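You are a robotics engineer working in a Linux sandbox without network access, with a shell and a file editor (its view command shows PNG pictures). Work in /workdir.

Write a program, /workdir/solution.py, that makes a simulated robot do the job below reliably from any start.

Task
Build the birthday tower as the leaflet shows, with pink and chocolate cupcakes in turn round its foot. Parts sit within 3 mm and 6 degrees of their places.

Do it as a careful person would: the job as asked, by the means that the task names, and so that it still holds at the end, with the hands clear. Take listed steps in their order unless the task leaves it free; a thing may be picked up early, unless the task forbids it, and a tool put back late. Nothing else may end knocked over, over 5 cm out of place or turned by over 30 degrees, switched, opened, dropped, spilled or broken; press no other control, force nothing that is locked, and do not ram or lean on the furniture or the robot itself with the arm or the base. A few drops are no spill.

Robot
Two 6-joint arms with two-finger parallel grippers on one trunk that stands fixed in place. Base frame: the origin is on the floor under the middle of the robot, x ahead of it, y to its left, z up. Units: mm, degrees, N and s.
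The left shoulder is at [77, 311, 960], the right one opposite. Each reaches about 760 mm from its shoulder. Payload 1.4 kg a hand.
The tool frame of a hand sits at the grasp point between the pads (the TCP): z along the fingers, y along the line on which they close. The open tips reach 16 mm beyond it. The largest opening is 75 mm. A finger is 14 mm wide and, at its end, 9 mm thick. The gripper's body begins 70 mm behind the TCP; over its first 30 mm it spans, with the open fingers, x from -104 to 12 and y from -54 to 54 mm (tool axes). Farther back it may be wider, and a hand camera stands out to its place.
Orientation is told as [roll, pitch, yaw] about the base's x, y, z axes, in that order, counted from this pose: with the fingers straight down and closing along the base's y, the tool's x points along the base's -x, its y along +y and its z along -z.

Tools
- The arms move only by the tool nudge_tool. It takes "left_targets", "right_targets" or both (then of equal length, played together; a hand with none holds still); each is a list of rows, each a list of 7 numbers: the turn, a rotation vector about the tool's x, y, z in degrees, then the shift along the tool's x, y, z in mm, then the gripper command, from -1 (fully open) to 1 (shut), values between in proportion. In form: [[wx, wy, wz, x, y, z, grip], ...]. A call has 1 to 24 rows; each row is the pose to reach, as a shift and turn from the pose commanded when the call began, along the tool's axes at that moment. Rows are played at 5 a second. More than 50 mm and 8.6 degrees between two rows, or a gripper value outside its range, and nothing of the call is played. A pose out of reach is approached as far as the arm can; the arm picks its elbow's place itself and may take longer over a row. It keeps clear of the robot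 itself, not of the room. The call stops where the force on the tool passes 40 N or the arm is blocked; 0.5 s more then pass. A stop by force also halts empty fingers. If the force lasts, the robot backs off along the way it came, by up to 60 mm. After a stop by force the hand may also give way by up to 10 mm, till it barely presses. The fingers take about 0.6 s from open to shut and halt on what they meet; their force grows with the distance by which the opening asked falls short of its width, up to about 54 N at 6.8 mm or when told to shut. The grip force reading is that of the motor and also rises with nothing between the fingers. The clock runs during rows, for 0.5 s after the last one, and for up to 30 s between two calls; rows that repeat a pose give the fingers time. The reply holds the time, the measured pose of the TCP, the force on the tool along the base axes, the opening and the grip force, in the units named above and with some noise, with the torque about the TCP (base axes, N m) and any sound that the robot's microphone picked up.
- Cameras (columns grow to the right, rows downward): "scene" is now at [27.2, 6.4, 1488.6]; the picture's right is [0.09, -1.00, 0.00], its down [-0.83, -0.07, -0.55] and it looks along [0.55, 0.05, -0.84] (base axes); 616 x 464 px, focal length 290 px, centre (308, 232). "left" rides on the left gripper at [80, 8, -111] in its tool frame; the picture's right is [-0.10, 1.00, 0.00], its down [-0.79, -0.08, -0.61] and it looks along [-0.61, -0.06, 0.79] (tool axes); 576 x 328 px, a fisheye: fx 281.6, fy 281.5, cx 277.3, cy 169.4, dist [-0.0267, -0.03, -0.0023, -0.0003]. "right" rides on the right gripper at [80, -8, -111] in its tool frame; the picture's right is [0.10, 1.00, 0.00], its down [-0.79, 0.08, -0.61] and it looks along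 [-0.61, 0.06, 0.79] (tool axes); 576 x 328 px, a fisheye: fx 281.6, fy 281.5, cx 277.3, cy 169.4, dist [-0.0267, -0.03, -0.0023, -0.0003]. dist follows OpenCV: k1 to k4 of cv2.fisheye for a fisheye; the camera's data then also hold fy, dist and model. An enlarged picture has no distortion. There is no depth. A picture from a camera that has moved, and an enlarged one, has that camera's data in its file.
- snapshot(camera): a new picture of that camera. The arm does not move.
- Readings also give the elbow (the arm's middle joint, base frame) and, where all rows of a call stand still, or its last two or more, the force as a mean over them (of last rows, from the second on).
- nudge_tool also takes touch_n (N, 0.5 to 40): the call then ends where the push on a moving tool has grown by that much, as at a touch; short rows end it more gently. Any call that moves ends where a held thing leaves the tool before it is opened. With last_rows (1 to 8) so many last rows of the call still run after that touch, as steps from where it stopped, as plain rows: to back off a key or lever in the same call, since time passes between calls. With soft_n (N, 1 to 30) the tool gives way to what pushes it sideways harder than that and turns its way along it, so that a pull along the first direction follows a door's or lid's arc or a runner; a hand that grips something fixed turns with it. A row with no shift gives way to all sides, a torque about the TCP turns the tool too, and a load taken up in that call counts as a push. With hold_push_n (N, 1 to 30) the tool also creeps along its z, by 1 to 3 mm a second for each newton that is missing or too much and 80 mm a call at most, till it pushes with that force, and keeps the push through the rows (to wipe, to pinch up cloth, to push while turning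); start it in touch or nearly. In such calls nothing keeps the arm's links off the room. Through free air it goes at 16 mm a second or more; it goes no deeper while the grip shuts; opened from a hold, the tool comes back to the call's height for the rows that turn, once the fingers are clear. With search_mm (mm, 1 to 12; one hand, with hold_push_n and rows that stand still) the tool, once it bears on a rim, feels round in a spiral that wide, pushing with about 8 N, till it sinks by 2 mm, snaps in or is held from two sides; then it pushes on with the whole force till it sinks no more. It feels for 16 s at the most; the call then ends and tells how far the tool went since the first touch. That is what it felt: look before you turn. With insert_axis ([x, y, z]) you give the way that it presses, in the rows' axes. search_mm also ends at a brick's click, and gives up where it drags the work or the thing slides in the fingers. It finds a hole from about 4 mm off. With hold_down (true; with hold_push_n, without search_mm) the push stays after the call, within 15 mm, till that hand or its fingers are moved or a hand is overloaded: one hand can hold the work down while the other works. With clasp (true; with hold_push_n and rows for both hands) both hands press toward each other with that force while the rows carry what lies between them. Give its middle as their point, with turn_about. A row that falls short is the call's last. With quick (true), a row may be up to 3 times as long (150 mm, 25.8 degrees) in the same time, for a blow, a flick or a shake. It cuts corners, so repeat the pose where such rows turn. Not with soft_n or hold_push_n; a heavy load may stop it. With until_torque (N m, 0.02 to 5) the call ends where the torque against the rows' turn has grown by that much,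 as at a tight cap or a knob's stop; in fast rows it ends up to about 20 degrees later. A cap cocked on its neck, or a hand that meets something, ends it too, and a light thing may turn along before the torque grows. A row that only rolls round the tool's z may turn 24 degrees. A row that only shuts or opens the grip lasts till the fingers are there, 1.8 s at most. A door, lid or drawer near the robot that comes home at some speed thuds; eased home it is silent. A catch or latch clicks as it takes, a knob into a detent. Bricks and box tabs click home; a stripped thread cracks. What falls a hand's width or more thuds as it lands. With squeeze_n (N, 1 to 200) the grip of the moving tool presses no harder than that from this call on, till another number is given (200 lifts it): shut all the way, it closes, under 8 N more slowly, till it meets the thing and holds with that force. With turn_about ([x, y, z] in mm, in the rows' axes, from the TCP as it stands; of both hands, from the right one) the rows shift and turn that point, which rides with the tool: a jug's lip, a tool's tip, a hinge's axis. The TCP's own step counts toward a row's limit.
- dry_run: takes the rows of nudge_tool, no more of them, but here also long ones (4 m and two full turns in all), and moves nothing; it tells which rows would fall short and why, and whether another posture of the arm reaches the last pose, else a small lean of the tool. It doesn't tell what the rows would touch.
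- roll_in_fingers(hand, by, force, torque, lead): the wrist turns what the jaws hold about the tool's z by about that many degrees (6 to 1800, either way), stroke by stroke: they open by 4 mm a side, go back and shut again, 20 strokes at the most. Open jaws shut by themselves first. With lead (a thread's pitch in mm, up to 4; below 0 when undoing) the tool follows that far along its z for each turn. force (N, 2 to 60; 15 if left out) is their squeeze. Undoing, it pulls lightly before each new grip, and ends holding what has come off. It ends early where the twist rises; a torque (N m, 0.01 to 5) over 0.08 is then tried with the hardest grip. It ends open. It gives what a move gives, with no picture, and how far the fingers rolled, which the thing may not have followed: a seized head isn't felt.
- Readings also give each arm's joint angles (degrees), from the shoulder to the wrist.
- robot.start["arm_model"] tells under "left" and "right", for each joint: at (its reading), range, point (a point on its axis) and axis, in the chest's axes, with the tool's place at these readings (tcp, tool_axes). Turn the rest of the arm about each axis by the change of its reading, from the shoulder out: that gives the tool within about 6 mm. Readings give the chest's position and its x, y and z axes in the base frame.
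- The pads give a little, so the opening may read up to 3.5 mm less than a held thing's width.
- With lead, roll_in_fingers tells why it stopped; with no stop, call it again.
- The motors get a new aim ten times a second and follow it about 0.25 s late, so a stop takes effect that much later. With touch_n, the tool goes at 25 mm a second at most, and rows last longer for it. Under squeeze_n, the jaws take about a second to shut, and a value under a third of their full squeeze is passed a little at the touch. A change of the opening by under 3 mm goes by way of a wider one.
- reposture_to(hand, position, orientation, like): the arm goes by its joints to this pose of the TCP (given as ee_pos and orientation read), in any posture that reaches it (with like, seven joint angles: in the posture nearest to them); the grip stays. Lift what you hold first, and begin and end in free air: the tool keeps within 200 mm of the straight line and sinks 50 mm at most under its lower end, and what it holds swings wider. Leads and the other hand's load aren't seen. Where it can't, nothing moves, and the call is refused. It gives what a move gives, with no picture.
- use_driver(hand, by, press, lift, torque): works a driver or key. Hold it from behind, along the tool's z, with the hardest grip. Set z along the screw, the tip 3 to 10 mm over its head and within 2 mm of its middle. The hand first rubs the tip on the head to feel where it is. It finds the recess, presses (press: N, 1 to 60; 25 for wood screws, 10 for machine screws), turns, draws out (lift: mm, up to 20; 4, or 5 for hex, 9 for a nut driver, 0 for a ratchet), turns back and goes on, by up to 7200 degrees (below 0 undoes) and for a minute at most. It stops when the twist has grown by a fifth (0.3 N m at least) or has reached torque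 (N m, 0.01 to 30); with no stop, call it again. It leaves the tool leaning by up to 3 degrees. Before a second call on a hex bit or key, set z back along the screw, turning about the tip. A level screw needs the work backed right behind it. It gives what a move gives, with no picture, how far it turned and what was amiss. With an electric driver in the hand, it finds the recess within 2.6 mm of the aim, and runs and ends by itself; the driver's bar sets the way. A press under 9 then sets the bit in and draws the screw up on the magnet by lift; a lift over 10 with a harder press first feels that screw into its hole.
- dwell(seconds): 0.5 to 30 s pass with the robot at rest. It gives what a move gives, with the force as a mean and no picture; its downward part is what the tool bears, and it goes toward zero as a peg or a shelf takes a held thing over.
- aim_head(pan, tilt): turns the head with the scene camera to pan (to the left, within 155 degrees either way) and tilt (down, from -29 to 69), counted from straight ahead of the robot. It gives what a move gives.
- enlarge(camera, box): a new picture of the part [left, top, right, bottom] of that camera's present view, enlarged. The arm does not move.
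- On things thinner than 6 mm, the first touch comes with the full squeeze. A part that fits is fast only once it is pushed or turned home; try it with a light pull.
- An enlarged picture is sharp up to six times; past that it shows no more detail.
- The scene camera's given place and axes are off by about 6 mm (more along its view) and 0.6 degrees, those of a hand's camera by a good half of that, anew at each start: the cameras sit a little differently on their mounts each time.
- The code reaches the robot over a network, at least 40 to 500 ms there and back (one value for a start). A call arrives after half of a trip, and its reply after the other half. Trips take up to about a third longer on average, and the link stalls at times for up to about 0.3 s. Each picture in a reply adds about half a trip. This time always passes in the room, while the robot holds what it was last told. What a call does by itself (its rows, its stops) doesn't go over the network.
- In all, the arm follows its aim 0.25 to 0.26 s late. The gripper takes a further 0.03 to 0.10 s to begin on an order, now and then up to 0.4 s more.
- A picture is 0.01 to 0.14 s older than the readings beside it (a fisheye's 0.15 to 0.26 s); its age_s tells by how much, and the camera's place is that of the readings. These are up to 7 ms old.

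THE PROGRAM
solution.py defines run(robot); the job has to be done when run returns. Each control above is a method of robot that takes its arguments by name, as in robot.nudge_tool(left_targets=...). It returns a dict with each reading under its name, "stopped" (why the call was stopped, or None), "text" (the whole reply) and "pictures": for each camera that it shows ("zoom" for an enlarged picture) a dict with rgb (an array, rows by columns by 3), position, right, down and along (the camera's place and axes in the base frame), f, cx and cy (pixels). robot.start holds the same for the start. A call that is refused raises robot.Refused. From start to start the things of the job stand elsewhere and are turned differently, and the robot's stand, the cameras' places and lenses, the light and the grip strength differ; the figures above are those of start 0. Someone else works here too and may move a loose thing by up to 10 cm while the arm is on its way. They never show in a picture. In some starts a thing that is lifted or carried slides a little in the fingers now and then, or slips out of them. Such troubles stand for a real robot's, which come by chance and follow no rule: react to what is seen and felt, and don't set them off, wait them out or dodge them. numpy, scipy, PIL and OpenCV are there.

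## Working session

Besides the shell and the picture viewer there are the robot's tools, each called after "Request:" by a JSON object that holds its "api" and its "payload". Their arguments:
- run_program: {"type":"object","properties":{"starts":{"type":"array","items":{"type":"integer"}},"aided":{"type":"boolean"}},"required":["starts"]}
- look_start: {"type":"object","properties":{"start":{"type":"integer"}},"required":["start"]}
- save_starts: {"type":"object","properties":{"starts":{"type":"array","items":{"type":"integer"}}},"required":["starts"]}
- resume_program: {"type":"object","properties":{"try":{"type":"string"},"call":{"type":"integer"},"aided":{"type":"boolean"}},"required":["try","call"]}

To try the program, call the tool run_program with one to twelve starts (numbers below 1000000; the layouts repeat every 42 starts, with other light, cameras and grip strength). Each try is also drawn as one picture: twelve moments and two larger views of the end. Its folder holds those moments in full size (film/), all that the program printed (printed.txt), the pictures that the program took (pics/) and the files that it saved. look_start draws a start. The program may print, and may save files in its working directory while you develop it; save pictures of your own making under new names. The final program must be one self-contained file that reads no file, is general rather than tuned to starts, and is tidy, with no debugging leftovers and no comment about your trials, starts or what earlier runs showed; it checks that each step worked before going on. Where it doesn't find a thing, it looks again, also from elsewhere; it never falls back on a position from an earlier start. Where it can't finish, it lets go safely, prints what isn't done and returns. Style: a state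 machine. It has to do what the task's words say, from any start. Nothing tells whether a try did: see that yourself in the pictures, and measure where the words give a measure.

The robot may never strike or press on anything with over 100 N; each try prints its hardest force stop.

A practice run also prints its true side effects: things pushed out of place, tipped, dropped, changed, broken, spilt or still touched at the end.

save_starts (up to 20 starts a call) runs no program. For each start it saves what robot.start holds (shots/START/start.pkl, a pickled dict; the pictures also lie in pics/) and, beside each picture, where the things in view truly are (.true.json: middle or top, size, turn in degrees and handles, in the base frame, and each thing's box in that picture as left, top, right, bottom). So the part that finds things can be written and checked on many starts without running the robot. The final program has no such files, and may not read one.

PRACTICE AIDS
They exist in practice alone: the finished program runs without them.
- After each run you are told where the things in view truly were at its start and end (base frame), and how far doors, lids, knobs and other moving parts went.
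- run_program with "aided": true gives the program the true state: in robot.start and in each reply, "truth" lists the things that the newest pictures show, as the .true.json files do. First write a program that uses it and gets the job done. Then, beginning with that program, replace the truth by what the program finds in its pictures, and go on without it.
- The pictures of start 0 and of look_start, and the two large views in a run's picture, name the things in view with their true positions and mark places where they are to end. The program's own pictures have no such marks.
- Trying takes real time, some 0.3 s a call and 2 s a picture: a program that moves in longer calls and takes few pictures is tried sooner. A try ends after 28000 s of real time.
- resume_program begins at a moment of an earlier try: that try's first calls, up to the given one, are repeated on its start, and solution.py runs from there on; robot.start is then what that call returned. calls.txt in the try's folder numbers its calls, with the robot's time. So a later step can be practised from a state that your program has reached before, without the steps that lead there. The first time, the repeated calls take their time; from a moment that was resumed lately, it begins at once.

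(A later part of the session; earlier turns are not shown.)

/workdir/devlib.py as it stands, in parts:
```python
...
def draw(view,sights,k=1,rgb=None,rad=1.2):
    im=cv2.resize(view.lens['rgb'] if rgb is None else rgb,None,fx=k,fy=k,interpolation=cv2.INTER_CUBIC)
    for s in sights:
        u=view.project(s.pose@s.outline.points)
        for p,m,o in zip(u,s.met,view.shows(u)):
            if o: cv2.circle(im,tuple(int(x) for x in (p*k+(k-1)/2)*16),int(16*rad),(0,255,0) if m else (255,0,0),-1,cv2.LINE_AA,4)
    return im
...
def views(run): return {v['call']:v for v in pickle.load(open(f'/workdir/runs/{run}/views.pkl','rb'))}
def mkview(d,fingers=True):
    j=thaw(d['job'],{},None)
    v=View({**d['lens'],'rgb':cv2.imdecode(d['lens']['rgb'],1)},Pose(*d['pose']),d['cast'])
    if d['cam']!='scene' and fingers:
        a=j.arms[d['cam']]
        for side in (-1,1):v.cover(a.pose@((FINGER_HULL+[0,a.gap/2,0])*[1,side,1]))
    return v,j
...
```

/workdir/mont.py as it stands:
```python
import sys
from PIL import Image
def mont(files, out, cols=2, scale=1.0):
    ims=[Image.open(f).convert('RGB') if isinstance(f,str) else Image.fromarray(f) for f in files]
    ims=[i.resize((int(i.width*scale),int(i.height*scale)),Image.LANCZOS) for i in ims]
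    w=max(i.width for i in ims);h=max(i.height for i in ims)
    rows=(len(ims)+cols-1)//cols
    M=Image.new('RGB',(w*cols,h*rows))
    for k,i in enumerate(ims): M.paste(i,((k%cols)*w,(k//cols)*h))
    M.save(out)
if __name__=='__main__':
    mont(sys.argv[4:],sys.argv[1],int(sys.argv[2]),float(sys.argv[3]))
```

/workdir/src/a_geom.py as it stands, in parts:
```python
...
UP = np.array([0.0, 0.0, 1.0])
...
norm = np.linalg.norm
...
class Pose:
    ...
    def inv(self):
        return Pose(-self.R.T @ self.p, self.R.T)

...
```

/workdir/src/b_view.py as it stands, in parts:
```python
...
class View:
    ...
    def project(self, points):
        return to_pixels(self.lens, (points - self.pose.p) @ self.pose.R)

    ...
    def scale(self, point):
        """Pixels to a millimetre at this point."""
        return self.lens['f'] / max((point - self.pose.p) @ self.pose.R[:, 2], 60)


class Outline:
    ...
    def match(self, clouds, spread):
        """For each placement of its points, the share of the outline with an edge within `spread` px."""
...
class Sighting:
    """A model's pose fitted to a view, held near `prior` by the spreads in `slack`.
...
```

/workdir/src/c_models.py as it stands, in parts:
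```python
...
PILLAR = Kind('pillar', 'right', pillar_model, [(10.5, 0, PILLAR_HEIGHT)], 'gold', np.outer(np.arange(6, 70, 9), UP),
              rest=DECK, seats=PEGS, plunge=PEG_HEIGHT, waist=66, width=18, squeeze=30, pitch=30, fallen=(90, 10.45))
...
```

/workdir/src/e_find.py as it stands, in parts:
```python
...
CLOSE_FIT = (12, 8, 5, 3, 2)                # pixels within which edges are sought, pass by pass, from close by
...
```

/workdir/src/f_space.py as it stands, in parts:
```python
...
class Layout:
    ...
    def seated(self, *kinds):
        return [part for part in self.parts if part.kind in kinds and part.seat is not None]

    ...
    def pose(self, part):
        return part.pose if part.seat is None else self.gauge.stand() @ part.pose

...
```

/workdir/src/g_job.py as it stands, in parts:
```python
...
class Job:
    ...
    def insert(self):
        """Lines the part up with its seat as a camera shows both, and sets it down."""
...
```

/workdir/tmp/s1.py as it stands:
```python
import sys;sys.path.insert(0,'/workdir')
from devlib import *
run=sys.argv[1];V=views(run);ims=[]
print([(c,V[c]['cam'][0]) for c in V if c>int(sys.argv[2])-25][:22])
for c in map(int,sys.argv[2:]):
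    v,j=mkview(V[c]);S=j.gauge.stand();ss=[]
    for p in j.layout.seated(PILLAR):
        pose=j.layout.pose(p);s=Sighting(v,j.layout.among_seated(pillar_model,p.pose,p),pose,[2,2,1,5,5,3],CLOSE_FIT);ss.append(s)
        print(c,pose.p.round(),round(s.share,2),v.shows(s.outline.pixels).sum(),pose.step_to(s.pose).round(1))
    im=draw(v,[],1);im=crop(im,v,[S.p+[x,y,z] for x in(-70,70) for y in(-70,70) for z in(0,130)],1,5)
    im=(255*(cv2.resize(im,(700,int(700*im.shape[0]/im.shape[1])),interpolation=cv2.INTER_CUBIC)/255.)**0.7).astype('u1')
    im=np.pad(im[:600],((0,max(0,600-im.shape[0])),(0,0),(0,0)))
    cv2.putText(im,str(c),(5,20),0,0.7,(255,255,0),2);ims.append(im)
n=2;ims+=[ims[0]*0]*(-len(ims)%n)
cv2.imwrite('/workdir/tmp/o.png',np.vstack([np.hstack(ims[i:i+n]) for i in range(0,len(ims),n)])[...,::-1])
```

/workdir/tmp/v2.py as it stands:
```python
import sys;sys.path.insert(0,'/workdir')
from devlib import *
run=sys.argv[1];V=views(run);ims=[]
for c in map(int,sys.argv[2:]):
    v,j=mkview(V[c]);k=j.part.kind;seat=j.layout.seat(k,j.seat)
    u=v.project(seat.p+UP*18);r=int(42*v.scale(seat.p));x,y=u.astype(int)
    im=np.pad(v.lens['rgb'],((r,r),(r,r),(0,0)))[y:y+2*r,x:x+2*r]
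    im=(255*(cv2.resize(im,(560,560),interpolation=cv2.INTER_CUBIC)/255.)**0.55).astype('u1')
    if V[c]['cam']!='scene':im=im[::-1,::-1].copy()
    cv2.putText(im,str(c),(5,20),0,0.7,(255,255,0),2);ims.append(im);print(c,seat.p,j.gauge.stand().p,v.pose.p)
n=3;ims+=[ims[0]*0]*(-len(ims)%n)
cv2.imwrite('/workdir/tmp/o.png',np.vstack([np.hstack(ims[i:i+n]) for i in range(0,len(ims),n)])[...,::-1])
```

View /workdir/tmp/o.png

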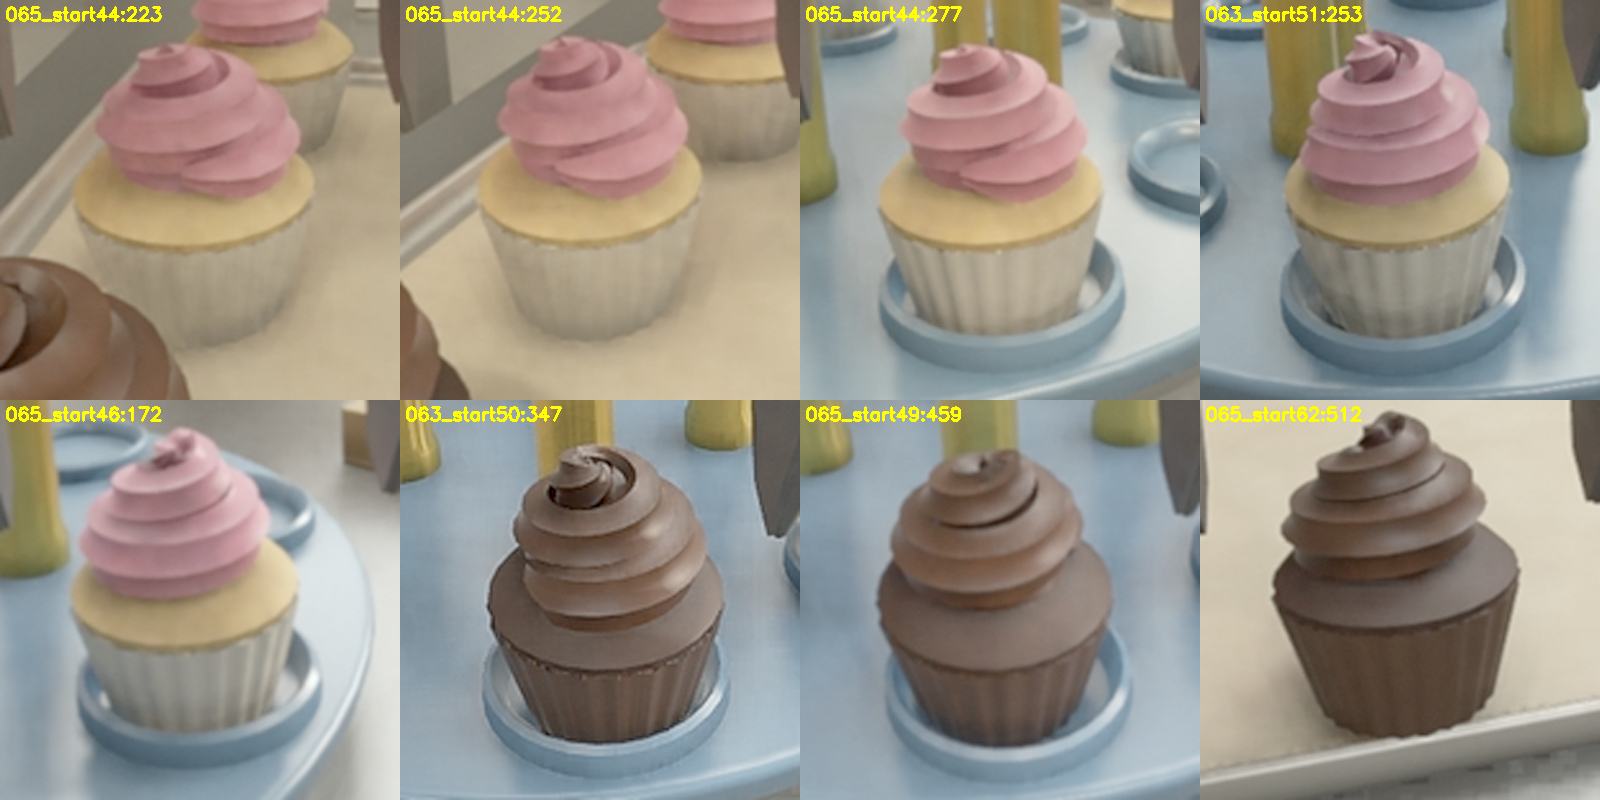

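```bash
cd /workdir; sed -i 's/pose=j.layout.pose(p);s=Sighting(v,j.layout.among_seated(pillar_model,p.pose,p),pose/pose=j.layout.pose(p);s=Sighting(v,pillar_model,pose/' tmp/s1.py; export OMP_NUM_THREADS=1; python3 tmp/s1.py 069_start85 444 458 459 468 | tail -12; for d in runs/069_start* runs/06[35]_start* runs/05[12]_start*; do awk -v d=$d '/plan cake/{f=1} f&&/ above /{a=$0} f&&/ seat \[/{print substr(d,6), substr($0,index($0,"seat")), substr(a,index(a,"above"));exit}' $d/notes.txt; done
```

```text
458 [478. -28. 762.] 0.96 57 [-0.   0.5  0.9 -4.3  3.3 -0. ]
458 [482.  36. 762.] 1.0 60 [ 0.3  1.4  1.2 -6.1  2.   0. ]
458 [414. -25. 762.] 0.79 48 [ 0.1  1.9  1.  -2.7 -0.6  0. ]
458 [418.  39. 762.] 0.55 60 [-1.4  0.5  1.7 -5.2 -0.3 -0. ]
459 [478. -28. 762.] 0.27 75 [-0.4  0.1 -0.1 -2.1 -3.1 -0. ]
459 [482.  36. 762.] 0.2 75 [ 0.4  0.4  0.1 -3.3 -2.1 -0. ]
459 [414. -25. 762.] 0.4 75 [ 1.5 -0.4  0.2 -0.3 -3.   0. ]
459 [418.  39. 762.] 0.39 75 [ 1.4 -0.3  0.2 -1.1 -1.7 -0. ]
468 [478. -28. 762.] 0.16 75 [0.1 0.4 0.  1.  0.6 0. ]
468 [482.  36. 762.] 0.17 75 [ 0.8 -1.1  0.1  0.7 -1.3 -0. ]
468 [414. -25. 762.] 0.4 75 [ 1.2 -0.6  0.1 -1.2 -0.4 -0. ]
468 [418.  39. 762.] 0.47 75 [ 1.2 -0.1  0.1 -0.1 -0.2 -0. ]
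069_start100 seat [-6.04 -5.64 14.84] 0.91 above 0.96 [-3.26 -5.79 -0.   -0.08 -0.49 -1.64]
069_start104 seat [-2.31  3.3  18.24] 0.45 above 0.95 [-2.23 -1.15 -0.   -0.36 -0.23 -1.03]
069_start105 seat [-4.15 -3.67 16.81] 0.65 above 0.97 [-2.36 -4.28 -0.    0.14 -0.24 -0.74]
069_start108 seat [-5.84 -1.88 17.16] 0.81 above 0.89 [-6.76 -1.56 -0.    0.5   0.62  2.38]
069_start85 seat [-9.03 -9.65 11.44] 1.37 above 0.96 [ -5.03 -10.24  -0.    -0.18  -1.08  -0.56]
069_start88 seat [ 3.13 -1.76 19.19] 1.15 above 0.97 [-1.66 -2.4  -0.   -0.27 -0.48 -2.8 ]
069_start91 seat [-3.33  3.37 13.59] 0.87 above 0.97 [-1.29  3.87 -0.   -0.25 -0.56 -0.07]
069_start94 seat [-0.84 -1.96 16.71] 0.67 above 0.95 [-2.88 -1.18  0.01 -0.17  0.28 -0.42]
069_start97 seat [-4.75  2.79 17.28] 1.4 above 0.76 [-4.69  0.48 -0.    0.95 -0.26  1.42]
063_start20 seat [-4.44  4.82 16.18] 1.13 above 0.89 [-3.04  0.7  -0.    0.54  0.24 -1.46]
063_start21 seat [-5.16 -2.05 16.8 ] 0.64 above 0.94 [-3.04 -2.71  0.   -0.18 -0.34 -0.89]
063_start22 seat [-0.66  1.26 19.34] 0.82 above 0.97 [-1.63 -0.68 -0.   -0.25 -0.38 -1.61]
063_start24 seat [-5.73 -0.87 18.46] 0.42 above 0.83 [-3.1  -1.04 -0.    0.41  0.27 -0.34]
063_start26 seat [-1.8  -1.08 20.73] 0.76 above 0.85 [-6.81 -0.87 -0.    0.42  0.24  2.74]
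063_start43 seat [-3.04 -3.36 16.7 ] 0.77 above 0.93 [-3.64 -5.58  0.   -0.09 -0.38 -2.95]
063_start50 seat [-4.13 -1.99 22.54] 1.34 above 0.82 [-6.63  0.78 -0.    0.35 -0.48  1.98]
063_start51 seat [ 8.85  4.38 19.56] 1.38 above 0.93 [ 1.24 -0.51 -0.    0.41  0.43  6.33]
065_start20 seat [-3.95 -0.36 18.78] 1.77 above 0.82 [-2.62  0.4  -0.    0.17 -0.9   1.09]
065_start43 seat [-6.43 -9.03 13.92] 0.52 above 0.94 [-4.93 -9.9   0.    0.01 -0.53 -1.41]
065_start44 seat [-3.08  3.23 13.47] 0.71 above 0.97 [-1.53 -0.96 -0.   -0.12 -0.49 -2.69]
065_start46 seat [ 2.07  0.45 18.78] 1.27 above 0.96 [-2.62 -3.02 -0.   -0.26 -0.63 -3.92]
065_start47 seat [ 0.92 -5.41 22.34] 0.8 above 0.97 [-1.89 -5.19 -0.   -0.29 -0.67 -0.88]
065_start48 seat [-0.29  0.42 20.12] 0.6 above 0.92 [-2.4  -1.4   0.01 -0.07  0.32 -1.52]
065_start49 seat [-0.74  1.39 12.1 ] 1.12 above 0.96 [ 0.85  3.98 -0.   -0.23 -0.53  1.4 ]
065_start62 seat [-6.2   1.74 15.22] 0.9 above 0.96 [-2.25 -2.03 -0.   -0.52 -0.59 -1.22]
051_start43 seat [ -3.83 -11.43  21.94] 1.22 above 0.91 [ -4.61 -12.96  -0.     0.1   -0.73  -1.13]
051_start50 seat [-8.26 -0.64 22.16] 1.71 above 0.82 [-8.68  2.04 -0.    0.57 -0.51  3.63]
051_start52 seat [-2.94 -0.04 19.93] 0.85 above 0.97 [-3.82 -2.18 -0.   -0.24 -0.47 -1.89]
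051_start53 seat [-3.17 -1.17 22.95] 1.61 above 0.95 [-2.35 -1.08 -0.    0.06 -0.81  0.09]
051_start54 seat [-1.54 -4.76 20.99] 1.41 above 0.95 [-1.81 -5.05 -0.   -0.29 -0.97 -0.02]
051_start56 seat [-3.55 -0.49 21.99] 1.05 above 0.93 [-3.48 -2.28 -0.   -0.35 -0.7  -1.88]
051_start57 seat [-0.74  1.46 22.19] 0.99 above 0.94 [-1.3  -1.17 -0.   -0.33 -0.86 -1.15]
051_start58 seat [-4.33 -1.11 19.79] 1.52 above 0.94 [-4.05 -4.92 -0.   -0.16 -0.91 -3.26]
051_start59 seat [-1.37  1.11 22.17] 0.34 above 0.98 [-2.03 -1.15  0.    0.05  0.18 -1.32]
051_start60 seat [-6.03 -7.88 21.98] 1.69 above 0.97 [-6.15 -8.75 -0.   -0.47 -1.2  -1.57]
052_start20 seat [-2.85  0.77 20.87] 1.28 above 0.97 [-4.05 -2.32 -0.   -0.41 -0.74 -1.72]
052_start21 seat [-3.    2.47 19.54] 1.33 above 0.94 [-4.09 -2.2  -0.   -0.06 -1.08 -5.77]
052_start23 seat [-4.3  -4.02 19.32] 1.31 above 0.96 [-4.15 -4.11 -0.   -0.24 -0.85 -0.56]
052_start24 seat [-4.42 -6.8  22.68] 0.84 above 0.93 [-5.26 -7.22 -0.    0.05 -0.24 -0.39]
052_start25 seat [-3.34 -4.51 19.5 ] 1.52 above 0.95 [-1.89 -4.31 -0.   -0.24 -1.03  0.05]
052_start26 seat [-1.81 -1.89 21.75] 1.15 above 0.83 [-6.76 -0.43 -0.    0.59  0.29  3.81]
052_start27 seat [-0.68 -2.66 21.22] 0.84 above 0.96 [-0.59 -2.85 -0.   -0.23 -0.5  -0.05]
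052_start28 seat [-2.09 -1.05 21.55] 0.96 above 0.93 [-3.1  -3.02 -0.   -0.3  -0.78 -1.01]
052_start29 seat [-1.38 -1.44 20.58] 1.12 above 0.94 [-1.43 -3.47 -0.   -0.34 -1.02 -1.96]
```

View /workdir/tmp/o.png

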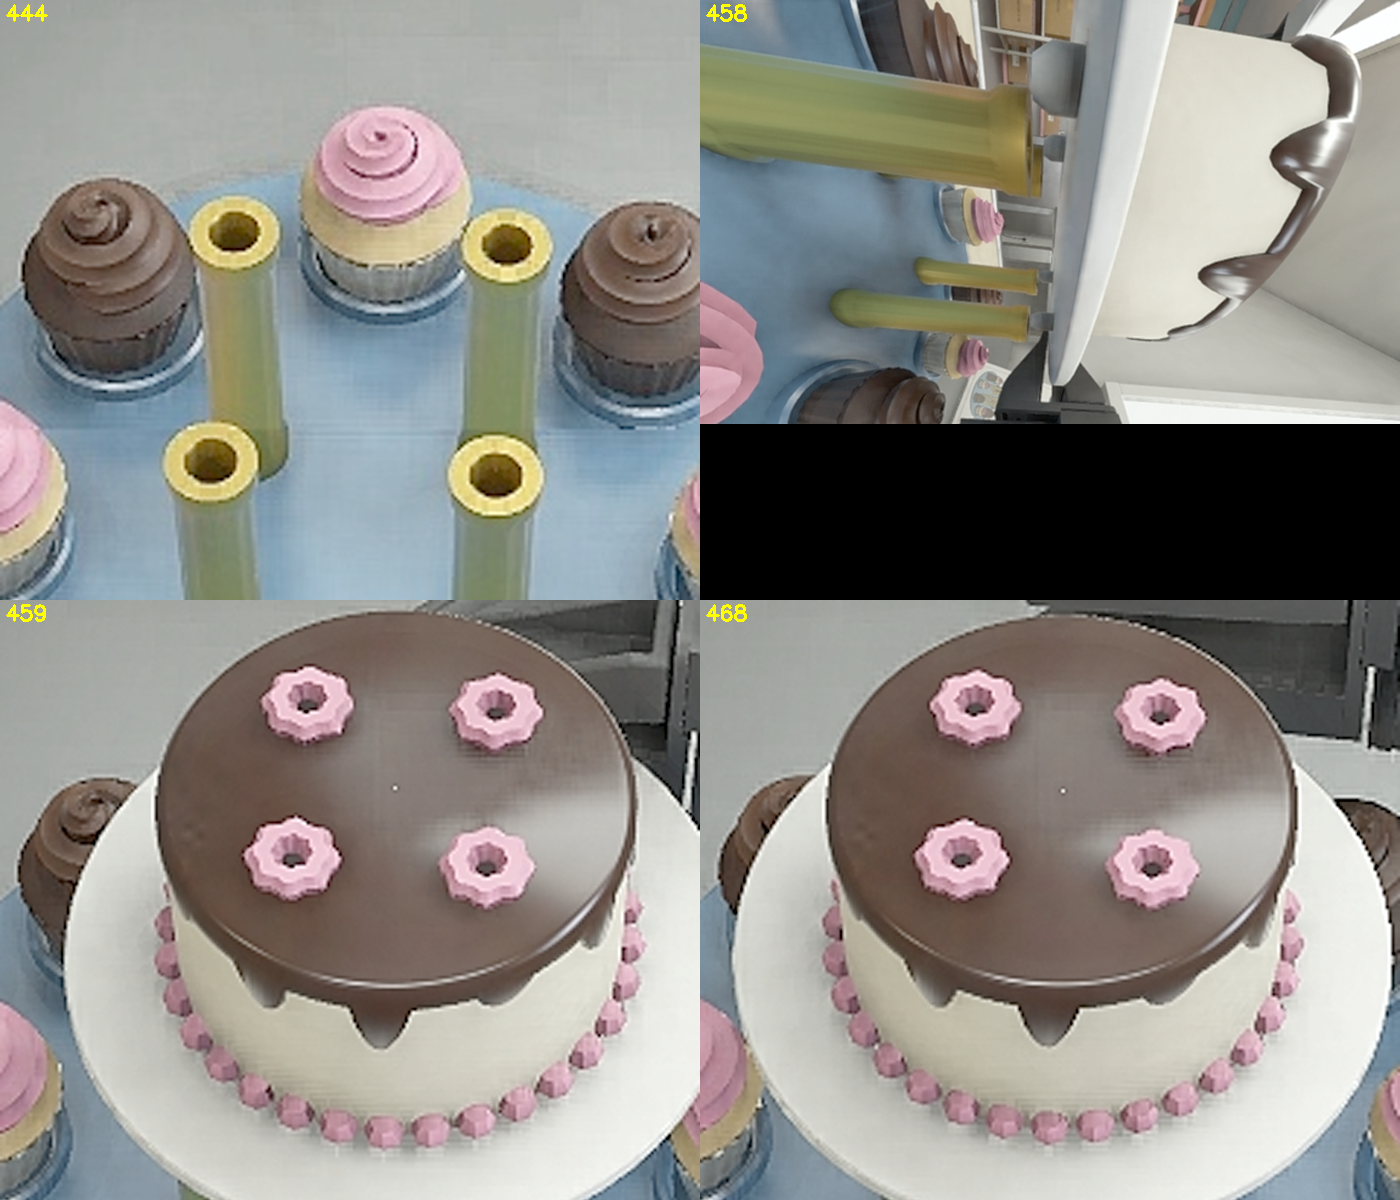

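```bash
cd /workdir; n=$(grep -n "plan chocolate" runs/069_start111/notes.txt | sed -n 4p | cut -d: -f1); tail -n +$n runs/069_start111/notes.txt | grep -v "lagging\|seated \|survey p\|survey ca" | cut -c1-190 | head -90
```

```text
417 770 plan chocolate cupcake [677.31 209.17 744.  ] 2 7.31 45.0
417 770 STATE fetch
420 776 part 0.83 [ 1.52 -2.36  1.2  -0.02  0.04  0.86]
423 782   settle 2 [ 0.02 -0.76 -1.2 ] [-0.07 -0.1  -1.29] [-0.1  -0.06  0.42]
428 790 cradle [43.3 43.3 43.3 43.3] 0.95
428 790 gap 43.3 [ 0.03 -0.41 -0.83 -0.19 -0.09  0.36]
430 794 STATE carry
430 794 carry 8.0 0.52
432 800 STATE insert
433 800 held 0.69 [-1.23  0.3  -0.69  0.02 -0.77 -0.06] 43.3 1.1
433 800 slid 0.8 [-3.21 -0.22  5.06  0.07 -2.   -0.04]
433 800 in hand [ 0.02 -0.15  0.25 -2.6  -8.93 -0.09]
433 800 stand left 0.84 [1.19 2.81 0.77 0.1  0.09 0.47]
433 800 seat [ 3.79 -0.7  16.41] 9.15
435 804   settle 1 [ 0.05  0.6  -0.93] [-0.07  0.27 -0.93] [-0.33 -0.08  0.26]
436 806 insert [ 0.56 -1.    1.15] [0.29 0.32 0.05]
437 806 grip (0.65625, -2.349357154388372) (0.6875, -1.5156197440080632)
437 806 STATE release
440 810 STATE inspect
441 810 placed 0.76
441 810 stand left 0.93 [ 0.04 -1.15  1.02 -0.07 -0.17  0.01]
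443 814 stand left 0.96 [-0.38 -0.99 -2.32 -0.11 -0.15  0.44]
443 814 ring 0.78 [-1.72  1.94  3.34  3.35  3.78  4.95] 5.05
443 814 STATE choose
443 814 plan chocolate cupcake [396.81 -12.11 765.34] 2 7.39 25.0
443 814 STATE fetch
446 822 part 0.95 [-1.31 -0.09 -1.06 -0.04  2.74 -3.12]
447 824   settle 0 [-0.39  0.01 -0.31] [-0.39  0.01 -0.31] [ 0.16  0.15 -0.12]
448 826 TEXT stopped in row 2 (left hand): the held thing left the tool; the commanded pose is now the measured one
448 826 STOPPED stopped in row 2 (left hand): the held thing left the tool; the commanded pose is now the measured one
448 826 trouble stopped in row 2 (left hand): the held thing left the tool; the commanded pose is now the measured one [-1.97  2.85 -6.89  0.26  1.09  0.  ] 2 43.2 0.3
452 832 cradle [43.2 43.2 43.2 43.2] 1.12
452 832 gap 43.2 [-0.44 -0.26 -0.34  0.09  0.1   0.12]
453 835 STATE carry
453 835 carry 7.71 1.16
454 837 STATE insert
455 837 held 0.31 [-0.09 -0.61  0.12  0.01  0.38  0.03] 43.0 1.7
455 837 slid 0.45 [  6.49   0.08  13.33  -0.17 -17.28   0.07]
455 837 in hand [  0.01  -0.32 -14.94   4.96 -16.62   0.4 ]
455 837 stand left 0.99 [ 0.29  0.8   0.11 -0.01 -0.09  0.12]
455 837 seat [12.12 -1.57  9.23] 17.56
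461 848   settle 5 [-1.04  2.73 -2.57] [ 0.01  0.54 -1.26] [-0.12 -0.11  0.28]
462 849 insert [ 2.55 -2.5   4.27] [0.39 0.55 0.12]
463 851 TEXT stopped in row 4 (left hand): the held thing left the tool; the commanded pose is now the measured one
463 851 STOPPED stopped in row 4 (left hand): the held thing left the tool; the commanded pose is now the measured one
463 851 trouble stopped in row 4 (left hand): the held thing left the tool; the commanded pose is now the measured one [ 1.45 -0.54 12.75 -0.09 -0.85 -0.05] 4 42.9 0.4
465 852 weak 42.9 0.2
466 854 weak 43.2 0.1
467 856 weak 43.2 0.1
468 857 weak 43.2 0.0
469 859 weak 43.2 0.0
470 861 weak 43.2 0.0
471 862 SETBACK the chocolate cupcake slipped out
471 862 STATE recover
472 864 weak 43.2 0.0
473 866 weak 43.2 0.0
474 867 weak 43.2 0.1
475 869 weak 43.2 0.0
476 871 weak 43.2 0.1
477 872 weak 43.2 0.0
481 879 STATE survey
490 886 survey stand 0.93 [-0.61 -0.51  0.1   0.01  0.03 -0.12]
490 886 fallen (0.58, 0.55, [413.0, -19.0, 762.0], 0) (0.69, 0.6, [431.0, -25.0, 778.0], 75) (0.53, 0.53, [558.0, -538.0, 756.0], 76)
490 886 survey chocolate cupcake 1
490 886 STATE choose
490 886 plan chocolate cupcake [431.42 -25.38 777.62] 2 2.37 -30.0
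490 886 STATE fetch
494 909 part 0.64 [-1.3  -2.17 -0.03  0.46 -0.69 -9.44]
494 909 STATE choose
494 909 plan chocolate cupcake [430.13 -27.56 777.59] 2 -0.7 -30.0
494 909 STATE fetch
497 913 part 0.53 [-2.08  6.9   2.21  0.49  0.53 15.04]
497 913 STATE choose
497 913 plan chocolate cupcake [428.05 -20.66 779.8 ] 2 6.03 -30.0
497 913 STATE fetch
500 917 part 0.62 [ -4.35  -5.54   0.12   1.36   0.68 -17.02]
500 917 STATE choose
500 917 plan chocolate cupcake [423.7  -26.2  779.92] 2 2.87 -30.0
500 917 STATE fetch
503 921 part 0.69 [ 3.96  5.15 -0.66  3.43  0.18 12.76]
503 921 STATE choose
503 921 plan chocolate cupcake [427.66 -21.05 779.26] 2 4.53 -30.0
503 921 STATE fetch
507 927 part 0.71 [ -3.53 -10.12   0.1   -2.33  -3.37 -22.36]
507 927 STATE choose
507 927 plan chocolate cupcake [424.13 -31.17 779.36] 2 -0.95 -35.0
507 927 STATE fetch
510 931 part 0.67 [ 4.08  8.47  2.53 -1.97 -2.66 15.63]
510 931 STATE choose
510 931 plan chocolate cupcake [428.21 -22.7  781.89] 2 5.48 -30.0
```

```bash
cd /workdir; n=$(grep -n "plan chocolate" runs/069_start111/notes.txt | sed -n 4p | cut -d: -f1); tail -n +$n runs/069_start111/notes.txt | grep -v "lagging\|seated \|survey p\|survey ca\|STATE" | cut -c1-190 | tail -n +74 | head -60; cat tmp/v3.py | head -20; export OMP_NUM_THREADS=1; python3 tmp/v2.py 069_start111 433 437 441 443 446 455
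```

```text
522 948 plan chocolate cupcake [417.82 -17.38 784.59] 2 7.88 -35.0
525 952 part 0.62 [ -3.72 -10.35   0.17   0.14   0.49 -23.76]
525 952 plan chocolate cupcake [414.1  -27.73 784.77] 2 4.26 -30.0
528 956 part 0.57 [ -7.2    3.42   2.19   1.82   0.53 -14.  ]
528 956 plan chocolate cupcake [406.9  -24.31 786.96] 2 4.25 -30.0
531 961 part 0.55 [ 1.69 -2.51  0.2  -1.06  0.48 -7.25]
534 966   settle 1 [ 0.94  1.1  -1.74] [ 0.16  0.34 -1.6 ] [-0.18  0.3  -0.62]
539 974 cradle [43.3 43.3 43.3 43.3] 3.48
539 974 gap 43.3 [-0.44  0.24 -1.72 -0.23  0.41 -0.74]
540 976 put back [452.86 291.5  770.58] -0.6
542 984 TEXT stopped in row 8 (left hand): the held thing left the tool; the commanded pose is now the measured one
542 984 STOPPED stopped in row 8 (left hand): the held thing left the tool; the commanded pose is now the measured one
542 984 trouble stopped in row 8 (left hand): the held thing left the tool; the commanded pose is now the measured one [ -3.45  -0.51 -10.25   0.19   0.71   0.04] 8 42.8 2.3
547 992   settle 3 [-0.46 -1.62 -2.82] [ 0.07  0.45 -0.8 ] [0.11 0.02 0.15]
560 1005 survey stand 1.0 [-0.1  -0.02  0.12  0.03  0.04  0.01]
560 1005 fallen (0.64, 0.64, [458.0, 309.0, 745.0], 0) (0.88, 0.88, [460.0, 325.0, 759.0], 74)
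560 1005 survey chocolate cupcake 1 (0.62, [458.0, 310.0, 744.0])
560 1005 plan chocolate cupcake [459.86 324.99 759.31] 2 6.46 -30.0
563 1025 part 0.57 [  3.6   -7.9    0.11   0.16  -1.09 -15.07]
563 1025 plan chocolate cupcake [463.46 317.09 759.42] 2 4.21 -30.0
566 1030 part 0.52 [  2.78  -6.43   1.08  -0.76   0.48 -15.28]
566 1030 plan chocolate cupcake [466.24 310.65 760.5 ] 2 7.44 -30.0
569 1034 part 0.59 [ 9.27 14.63 -0.08  0.82 -2.06 -8.06]
569 1034 plan chocolate cupcake [475.5  325.28 760.42] 2 6.3 -30.0
572 1038 part 0.57 [-13.11 -14.19   0.33  -2.07   1.88 -15.92]
572 1038 plan chocolate cupcake [462.39 311.09 760.75] 2 6.5 -30.0
576 1045 part 0.6 [ 13.77  -2.81   1.01   0.33  -0.68 -13.68]
576 1045 plan chocolate cupcake [476.16 308.28 761.76] 2 8.0 -30.0
579 1050 part 0.52 [-16.67   1.48   2.19  -0.03  -0.13  13.14]
579 1050 plan chocolate cupcake [459.49 309.77 763.95] 2 8.0 -30.0
582 1055 part 0.52 [-4.39 -0.13  1.22  0.85 -1.78 12.63]
582 1055 plan chocolate cupcake [455.1  309.64 765.17] 2 8.0 -30.0
585 1060 part 0.6 [ 19.7    4.32  -0.67  -0.32  -0.01 -17.04]
585 1060 plan chocolate cupcake [474.8  313.96 764.49] 2 8.0 -30.0
588 1064 part 0.52 [ -3.17 -10.31  -0.     2.12   0.12 -16.53]
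588 1064 plan chocolate cupcake [471.64 303.65 764.49] 2 8.0 -30.0
591 1069 part 0.48 [-16.21   4.14   2.02  -0.18   0.87   8.68]
591 1069 plan chocolate cupcake [455.43 307.79 766.51] 2 8.0 -30.0
594 1074 part 0.57 [13.63 10.63 -0.49  0.5  -0.75 21.5 ]
594 1074 plan chocolate cupcake [469.06 318.42 766.02] 2 8.0 -30.0
597 1079 part 0.62 [  0.63  -9.24   0.54   0.52  -1.05 -15.44]
597 1079 plan chocolate cupcake [469.69 309.18 766.56] 2 8.0 -30.0
600 1084 part 0.53 [-14.35  -5.85   0.74  -0.75   0.1  -13.86]
600 1084 plan chocolate cupcake [455.33 303.33 767.3 ] 2 8.0 -30.0
604 1091 part 0.53 [11.57 13.   -0.11 -0.34  1.56 24.69]
604 1091 plan chocolate cupcake [466.91 316.33 767.19] 2 8.0 -30.0
607 1096 part 0.48 [-11.62 -11.74   0.13   1.27   0.15 -11.47]
607 1096 plan chocolate cupcake [455.29 304.59 767.32] 2 8.0 -30.0
610 1101 part 0.59 [10.62 13.66  1.12  2.27 -1.62 16.26]
610 1101 plan chocolate cupcake [465.91 318.25 768.45] 2 8.0 -30.0
613 1106 part 0.66 [  3.76  -9.51  -1.19   2.39  -1.23 -17.08]
613 1106 plan chocolate cupcake [469.67 308.73 767.26] 2 8.0 -30.0
615 1113 real 1786.26 cpu 184.53
import sys;sys.path.insert(0,'/workdir')
from devlib import *
ims=[]
for a in sys.argv[1:]:
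    run,c=a.split(':');V=views(run);c=max(k for k in V if k<=int(c))
    v,j=mkview(V[c]);p=(j.arm.pose@j.held) if j.held else j.layout.pose(j.part)
    u=v.project(p.p+UP*22);r=int(40*v.scale(p.p));x,y=u.astype(int)
    im=np.pad(v.lens['rgb'],((r,r),(r,r),(0,0)))[y:y+2*r,x:x+2*r]
    im=(255*(cv2.resize(im,(400,400),interpolation=cv2.INTER_CUBIC)/255.)**0.6).astype('u1')
    if V[c]['cam']!='scene':im=im[::-1,::-1].copy()
    cv2.putText(im,run+':'+str(c),(5,20),0,0.6,(255,255,0),2);ims.append(im)
n=4;ims+=[ims[0]*0]*(-len(ims)%n)
cv2.imwrite('/workdir/tmp/o.png',np.vstack([np.hstack(ims[i:i+n]) for i in range(0,len(ims),n)])[...,::-1])
433 [398.15 -14.06 762.  ] [492.7   11.68 762.  ] [265.52  36.59 829.29]
437 [398.63 -13.89 762.  ] [493.16  11.94 762.  ] [271.33  33.88 835.41]
441 [398.63 -13.89 762.  ] [493.16  11.94 762.  ] [242.89  42.93 875.22]
443 [398.51 -13.96 762.  ] [493.04  11.88 762.  ] [347.85 170.39 937.97]
446 [398.54 -14.04 762.  ] [493.06  11.81 762.  ] [267.97 -63.43 914.61]
455 [398.54 -14.04 762.  ] [493.06  11.81 762.  ] [281.42 -41.31 880.53]
```

View /workdir/tmp/o.png

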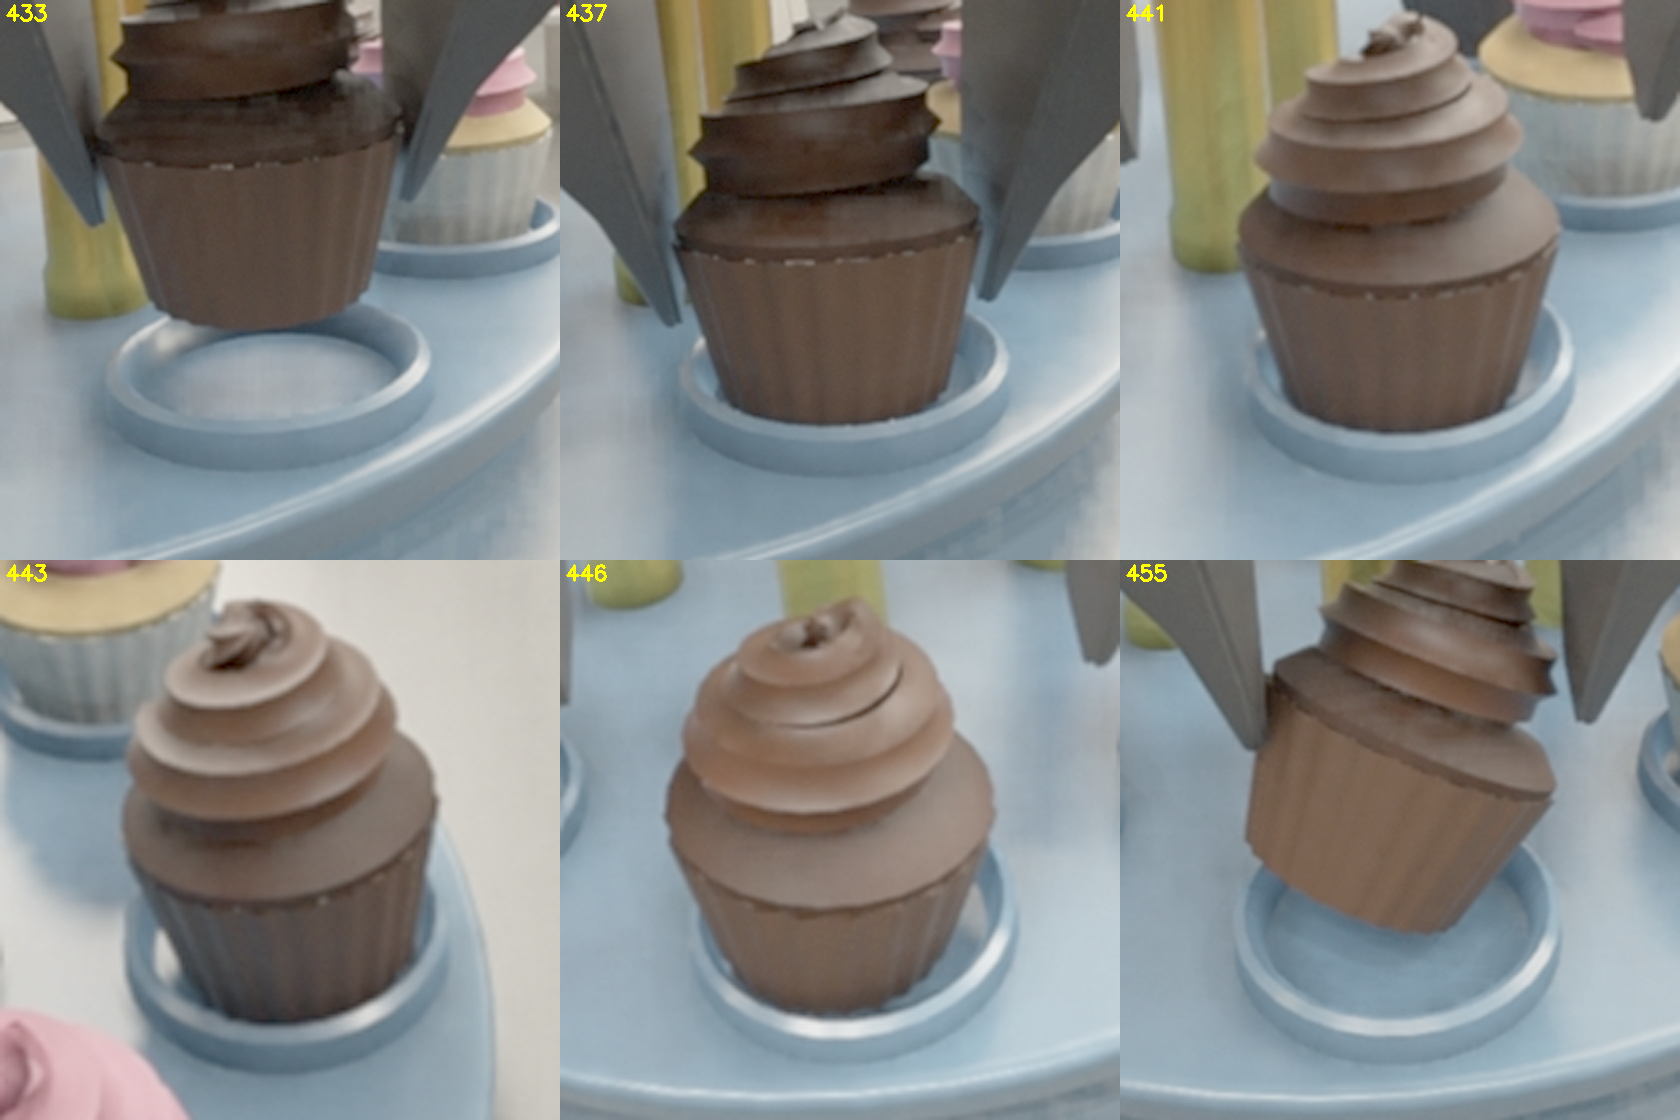

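```bash
cd /workdir; cat > tmp/s2.py <<'EOF'
import sys;sys.path.insert(0,'/workdir')
from devlib import *
run=sys.argv[1];V=views(run);ims=[]
for c in map(int,sys.argv[2:]):
    v,j=mkview(V[c]);p=j.part;pose=p.pose
    if V[c]['cam']=='scene':
        j2=mkview(V[min(k for k in V if k>c)])[1];pose=j2.part.pose
    s=Sighting(v,p.kind.model,pose,[1e-3]*6,(3,));k=560/ (90*v.scale(pose.p))
    im=draw(v,[s],k,(255*(v.lens['rgb']/255.)**0.6).astype('u1'),2);u=(v.project(pose@p.kind.middle)*k).astype(int)
    im=np.pad(im,((280,280),(280,280),(0,0)))[u[1]:u[1]+560,u[0]:u[0]+560]
    im=im[::-1,::-1].copy() if V[c]['cam']!='scene' else im.copy()
    cv2.putText(im,str(c),(5,20),0,0.7,(255,255,0),2);ims.append(im);print(c,s.share,pose.inv()@v.pose.p)
n=3;ims+=[ims[0]*0]*(-len(ims)%n)
cv2.imwrite('/workdir/tmp/o.png',np.vstack([np.hstack(ims[i:i+n]) for i in range(0,len(ims),n)])[...,::-1])
EOF
export OMP_NUM_THREADS=1; python3 tmp/s2.py 069_start111 490 494 497 560 563 566
```

```text
490 0.6206896551724138 [-586.05  114.9   557.77]
494 0.46551724137931033 [-15.6   -4.43 210.67]
497 0.3793103448275862 [-15.81  -4.97 209.87]
560 0.8620689655172413 [-591.9  -352.23  589.12]
563 0.3793103448275862 [-15.66  -8.1  209.95]
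566 0.3620689655172414 [-13.48  -6.45 210.27]
```

View /workdir/tmp/o.png

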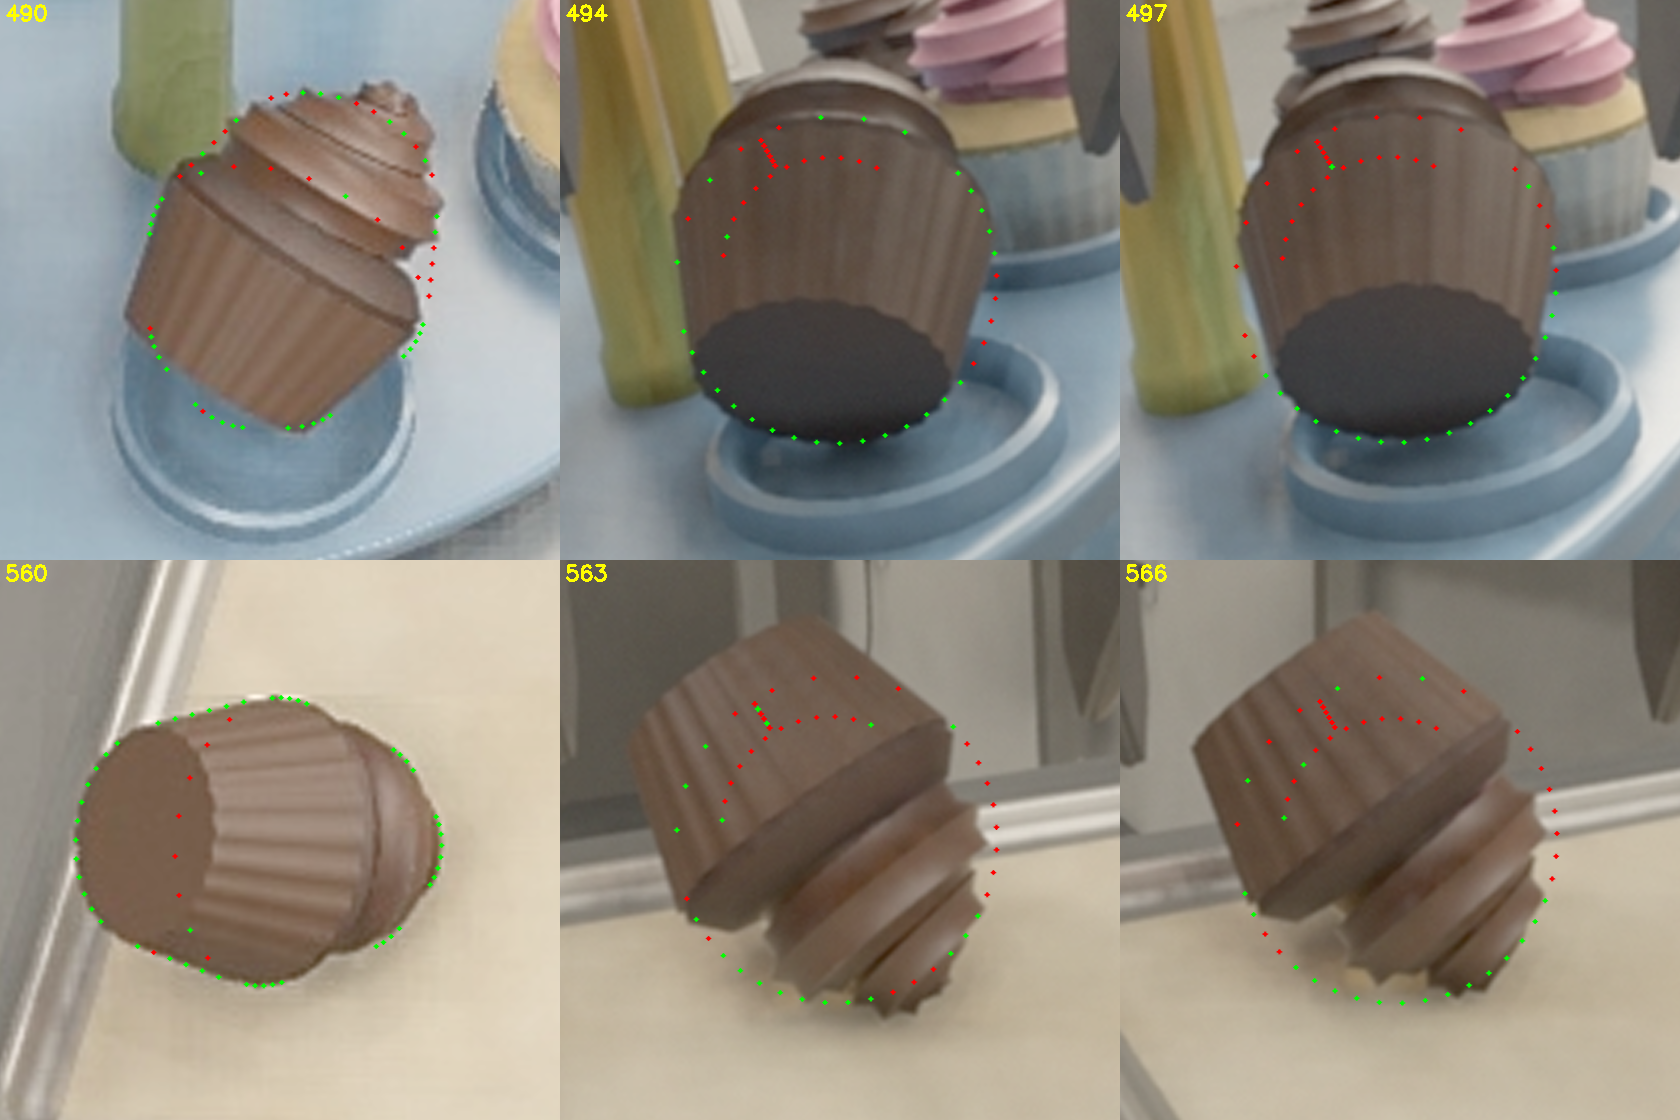

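```bash
cd /workdir; cat > tmp/s3.py <<'EOF'
import sys;sys.path.insert(0,'/workdir')
from devlib import *
sh=[]
for d in sorted(sum([glob.glob(f'runs/{r}_start*') for r in ('063','065','068','069')],[])):
    kind=None;best=0
    for l in open(d+'/notes.txt'):
        w=l.split()
        if len(w)<4:continue
        if w[2]=='plan':kind=w[3]
        if w[2]=='held':best=float(w[3])
        if w[2]=='slid':best=max(best,float(w[3]))
        if w[2]=='in' and kind in('pink','chocolate'):sh.append((best,d[5:],w[0],kind[0]))
sh.sort();print(len(sh),sh[:12],sh[len(sh)//2])
for d in sorted(sum([glob.glob(f'runs/{r}_start*') for r in ('063','065','069')],[])):
    c=[int(l.split()[0]) for l in open(d+'/notes.txt') if re.match(r'\d+ \d+ pillar ',l)] if (re:=__import__('re')) else 0
    if not c:continue
    v,j=mkview(views(d[5:])[c[0]]);out=[]
    for p in sorted(j.layout.seated(PILLAR),key=lambda p:norm(j.layout.pose(p).p-v.pose.p)):
        pose=j.layout.pose(p)
        s=Sighting(v,pillar_model,pose+UP*2,[1.5,1.5,1.5,5,5,3],CLOSE_FIT)
        out.append('%.2f %.1f'%(s.share,s.pose.tilt))
    print(d[5:],' | '.join(out))
EOF
export OMP_NUM_THREADS=1; python3 tmp/s3.py
```

```text
274 [(0.45, '069_start111', '455', 'c'), (0.69, '063_start26', '171', 'p'), (0.7, '063_start43', '337', 'c'), (0.73, '069_start108', '291', 'p'), (0.74, '063_start43', '192', 'p'), (0.75, '063_start22', '316', 'c'), (0.75, '065_start62', '530', 'c'), (0.76, '063_start24', '190', 'p'), (0.76, '065_start49', '472', 'c'), (0.76, '065_start62', '486', 'c'), (0.76, '068_start71', '224', 'p'), (0.76, '069_start104', '176', 'p')] (0.9, '065_start46', '186', 'p')
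065_start20 0.70 4.2 | 0.93 7.7 | 0.67 0.4 | 0.73 2.6
065_start43 0.68 4.8 | 1.00 3.7 | 0.50 4.0 | 0.98 5.5
065_start44 1.00 3.2 | 0.90 1.4 | 0.27 2.1 | 0.92 3.3
065_start46 1.00 3.3 | 0.69 1.4 | 0.42 2.9 | 1.00 5.2
065_start47 0.96 1.1 | 0.88 1.3 | 0.43 0.4 | 0.93 6.1
065_start48 0.85 2.5 | 0.76 1.4 | 0.40 4.0 | 0.87 5.5
065_start49 0.77 1.9 | 0.88 4.4 | 0.57 2.2 | 0.98 4.3
065_start62 0.87 6.6 | 0.96 3.0 | 0.32 3.7 | 1.00 5.3
069_start100 1.00 3.5 | 1.00 6.5 | 1.00 2.9 | 0.62 1.9
069_start104 1.00 3.4 | 0.79 2.2 | 0.43 0.9 | 0.92 3.8
069_start105 0.90 0.8 | 1.00 3.8 | 0.88 3.4 | 0.62 1.7
069_start108 0.93 0.2 | 0.73 4.8 | 0.19 11.7 | 0.55 1.8
069_start85 0.93 0.5 | 0.98 4.1 | 0.55 3.3 | 0.98 5.8
069_start88 0.95 3.7 | 0.96 1.6 | 0.52 0.4 | 1.00 4.9
069_start91 0.78 1.5 | 0.82 5.6 | 0.60 0.7 | 1.00 4.7
069_start94 0.88 3.8 | 0.91 0.4 | 0.42 3.8 | 0.87 1.9
069_start97 0.83 0.5 | 0.53 4.1 | 0.62 3.0 | 0.42 1.6
```

```bash
cd /workdir; mkdir -p old/069; cp src/[a-k]_*.py old/069/; grep -n "HOVER\|lying\|\.fallen" src/[a-k]_*.py | cut -c1-170; grep -l "DROP " runs/*/notes.txt | tr '\n' ' '
```

```text
src/c_models.py:205:    def lying(self):
src/c_models.py:207:        turn = rot([0, self.fallen[0], 0])
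src/c_models.py:208:        return Pose([-(turn @ self.marks.mean(0))[0], 0, self.fallen[1]], turn)
src/e_find.py:51:    posture, ring = kind.lying if fallen else Pose(), radial(np.arange(0, 360, 30))
src/g_job.py:7:HOVER = 12.0            # a carried part pauses this far over the mouth of its seat
src/g_job.py:42:    depth = max(5 if kind.soft else 2, fallen * (17 - 0.9 * (kind.lying @ (UP * kind.waist))[2]))
src/g_job.py:338:        stations = [[tool, withdrawn(tool, kind), tool + UP * (kind.plunge + HOVER)] for tool in tools]
src/g_job.py:382:        fallen = [part for part in layout.loose(kind) if part.fallen]
src/g_job.py:384:        if kind is PILLAR and parts[0].fallen and parts[0].pose.R[:, 2] @ (parts[0].pose.p - arm.base) < 0:
src/g_job.py:392:            if kind.soft and parts[0].fallen:
src/g_job.py:400:            for family in holds(kind, parts[0].fallen):
src/g_job.py:414:        if room < (0 if self.part.fallen and not kind.soft else SQUEEZE):
src/g_job.py:430:        if part.fallen:
src/g_job.py:435:        guesses = sweep(view, kind.model, part.pose, 22, 2, range(-15, 16, 5) if part.fallen else (0,))
src/g_job.py:460:        return self.put_back if kind.soft and part.fallen else self.carry
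src/g_job.py:535:                self.travel(self.arm, tools[best] + UP * (kind.plunge + HOVER))
src/g_job.py:626:            arm.move(arm.pose + UP * (kind.plunge + HOVER - miss[2]), speed=40, free=False)
runs/043_start42/notes.txt runs/043_start45/notes.txt runs/043_start46/notes.txt runs/043_start48/notes.txt runs/044_start42/notes.txt runs/044_start45/notes.txt runs/044_start46/notes.txt runs/044_start48/notes.txt 
```

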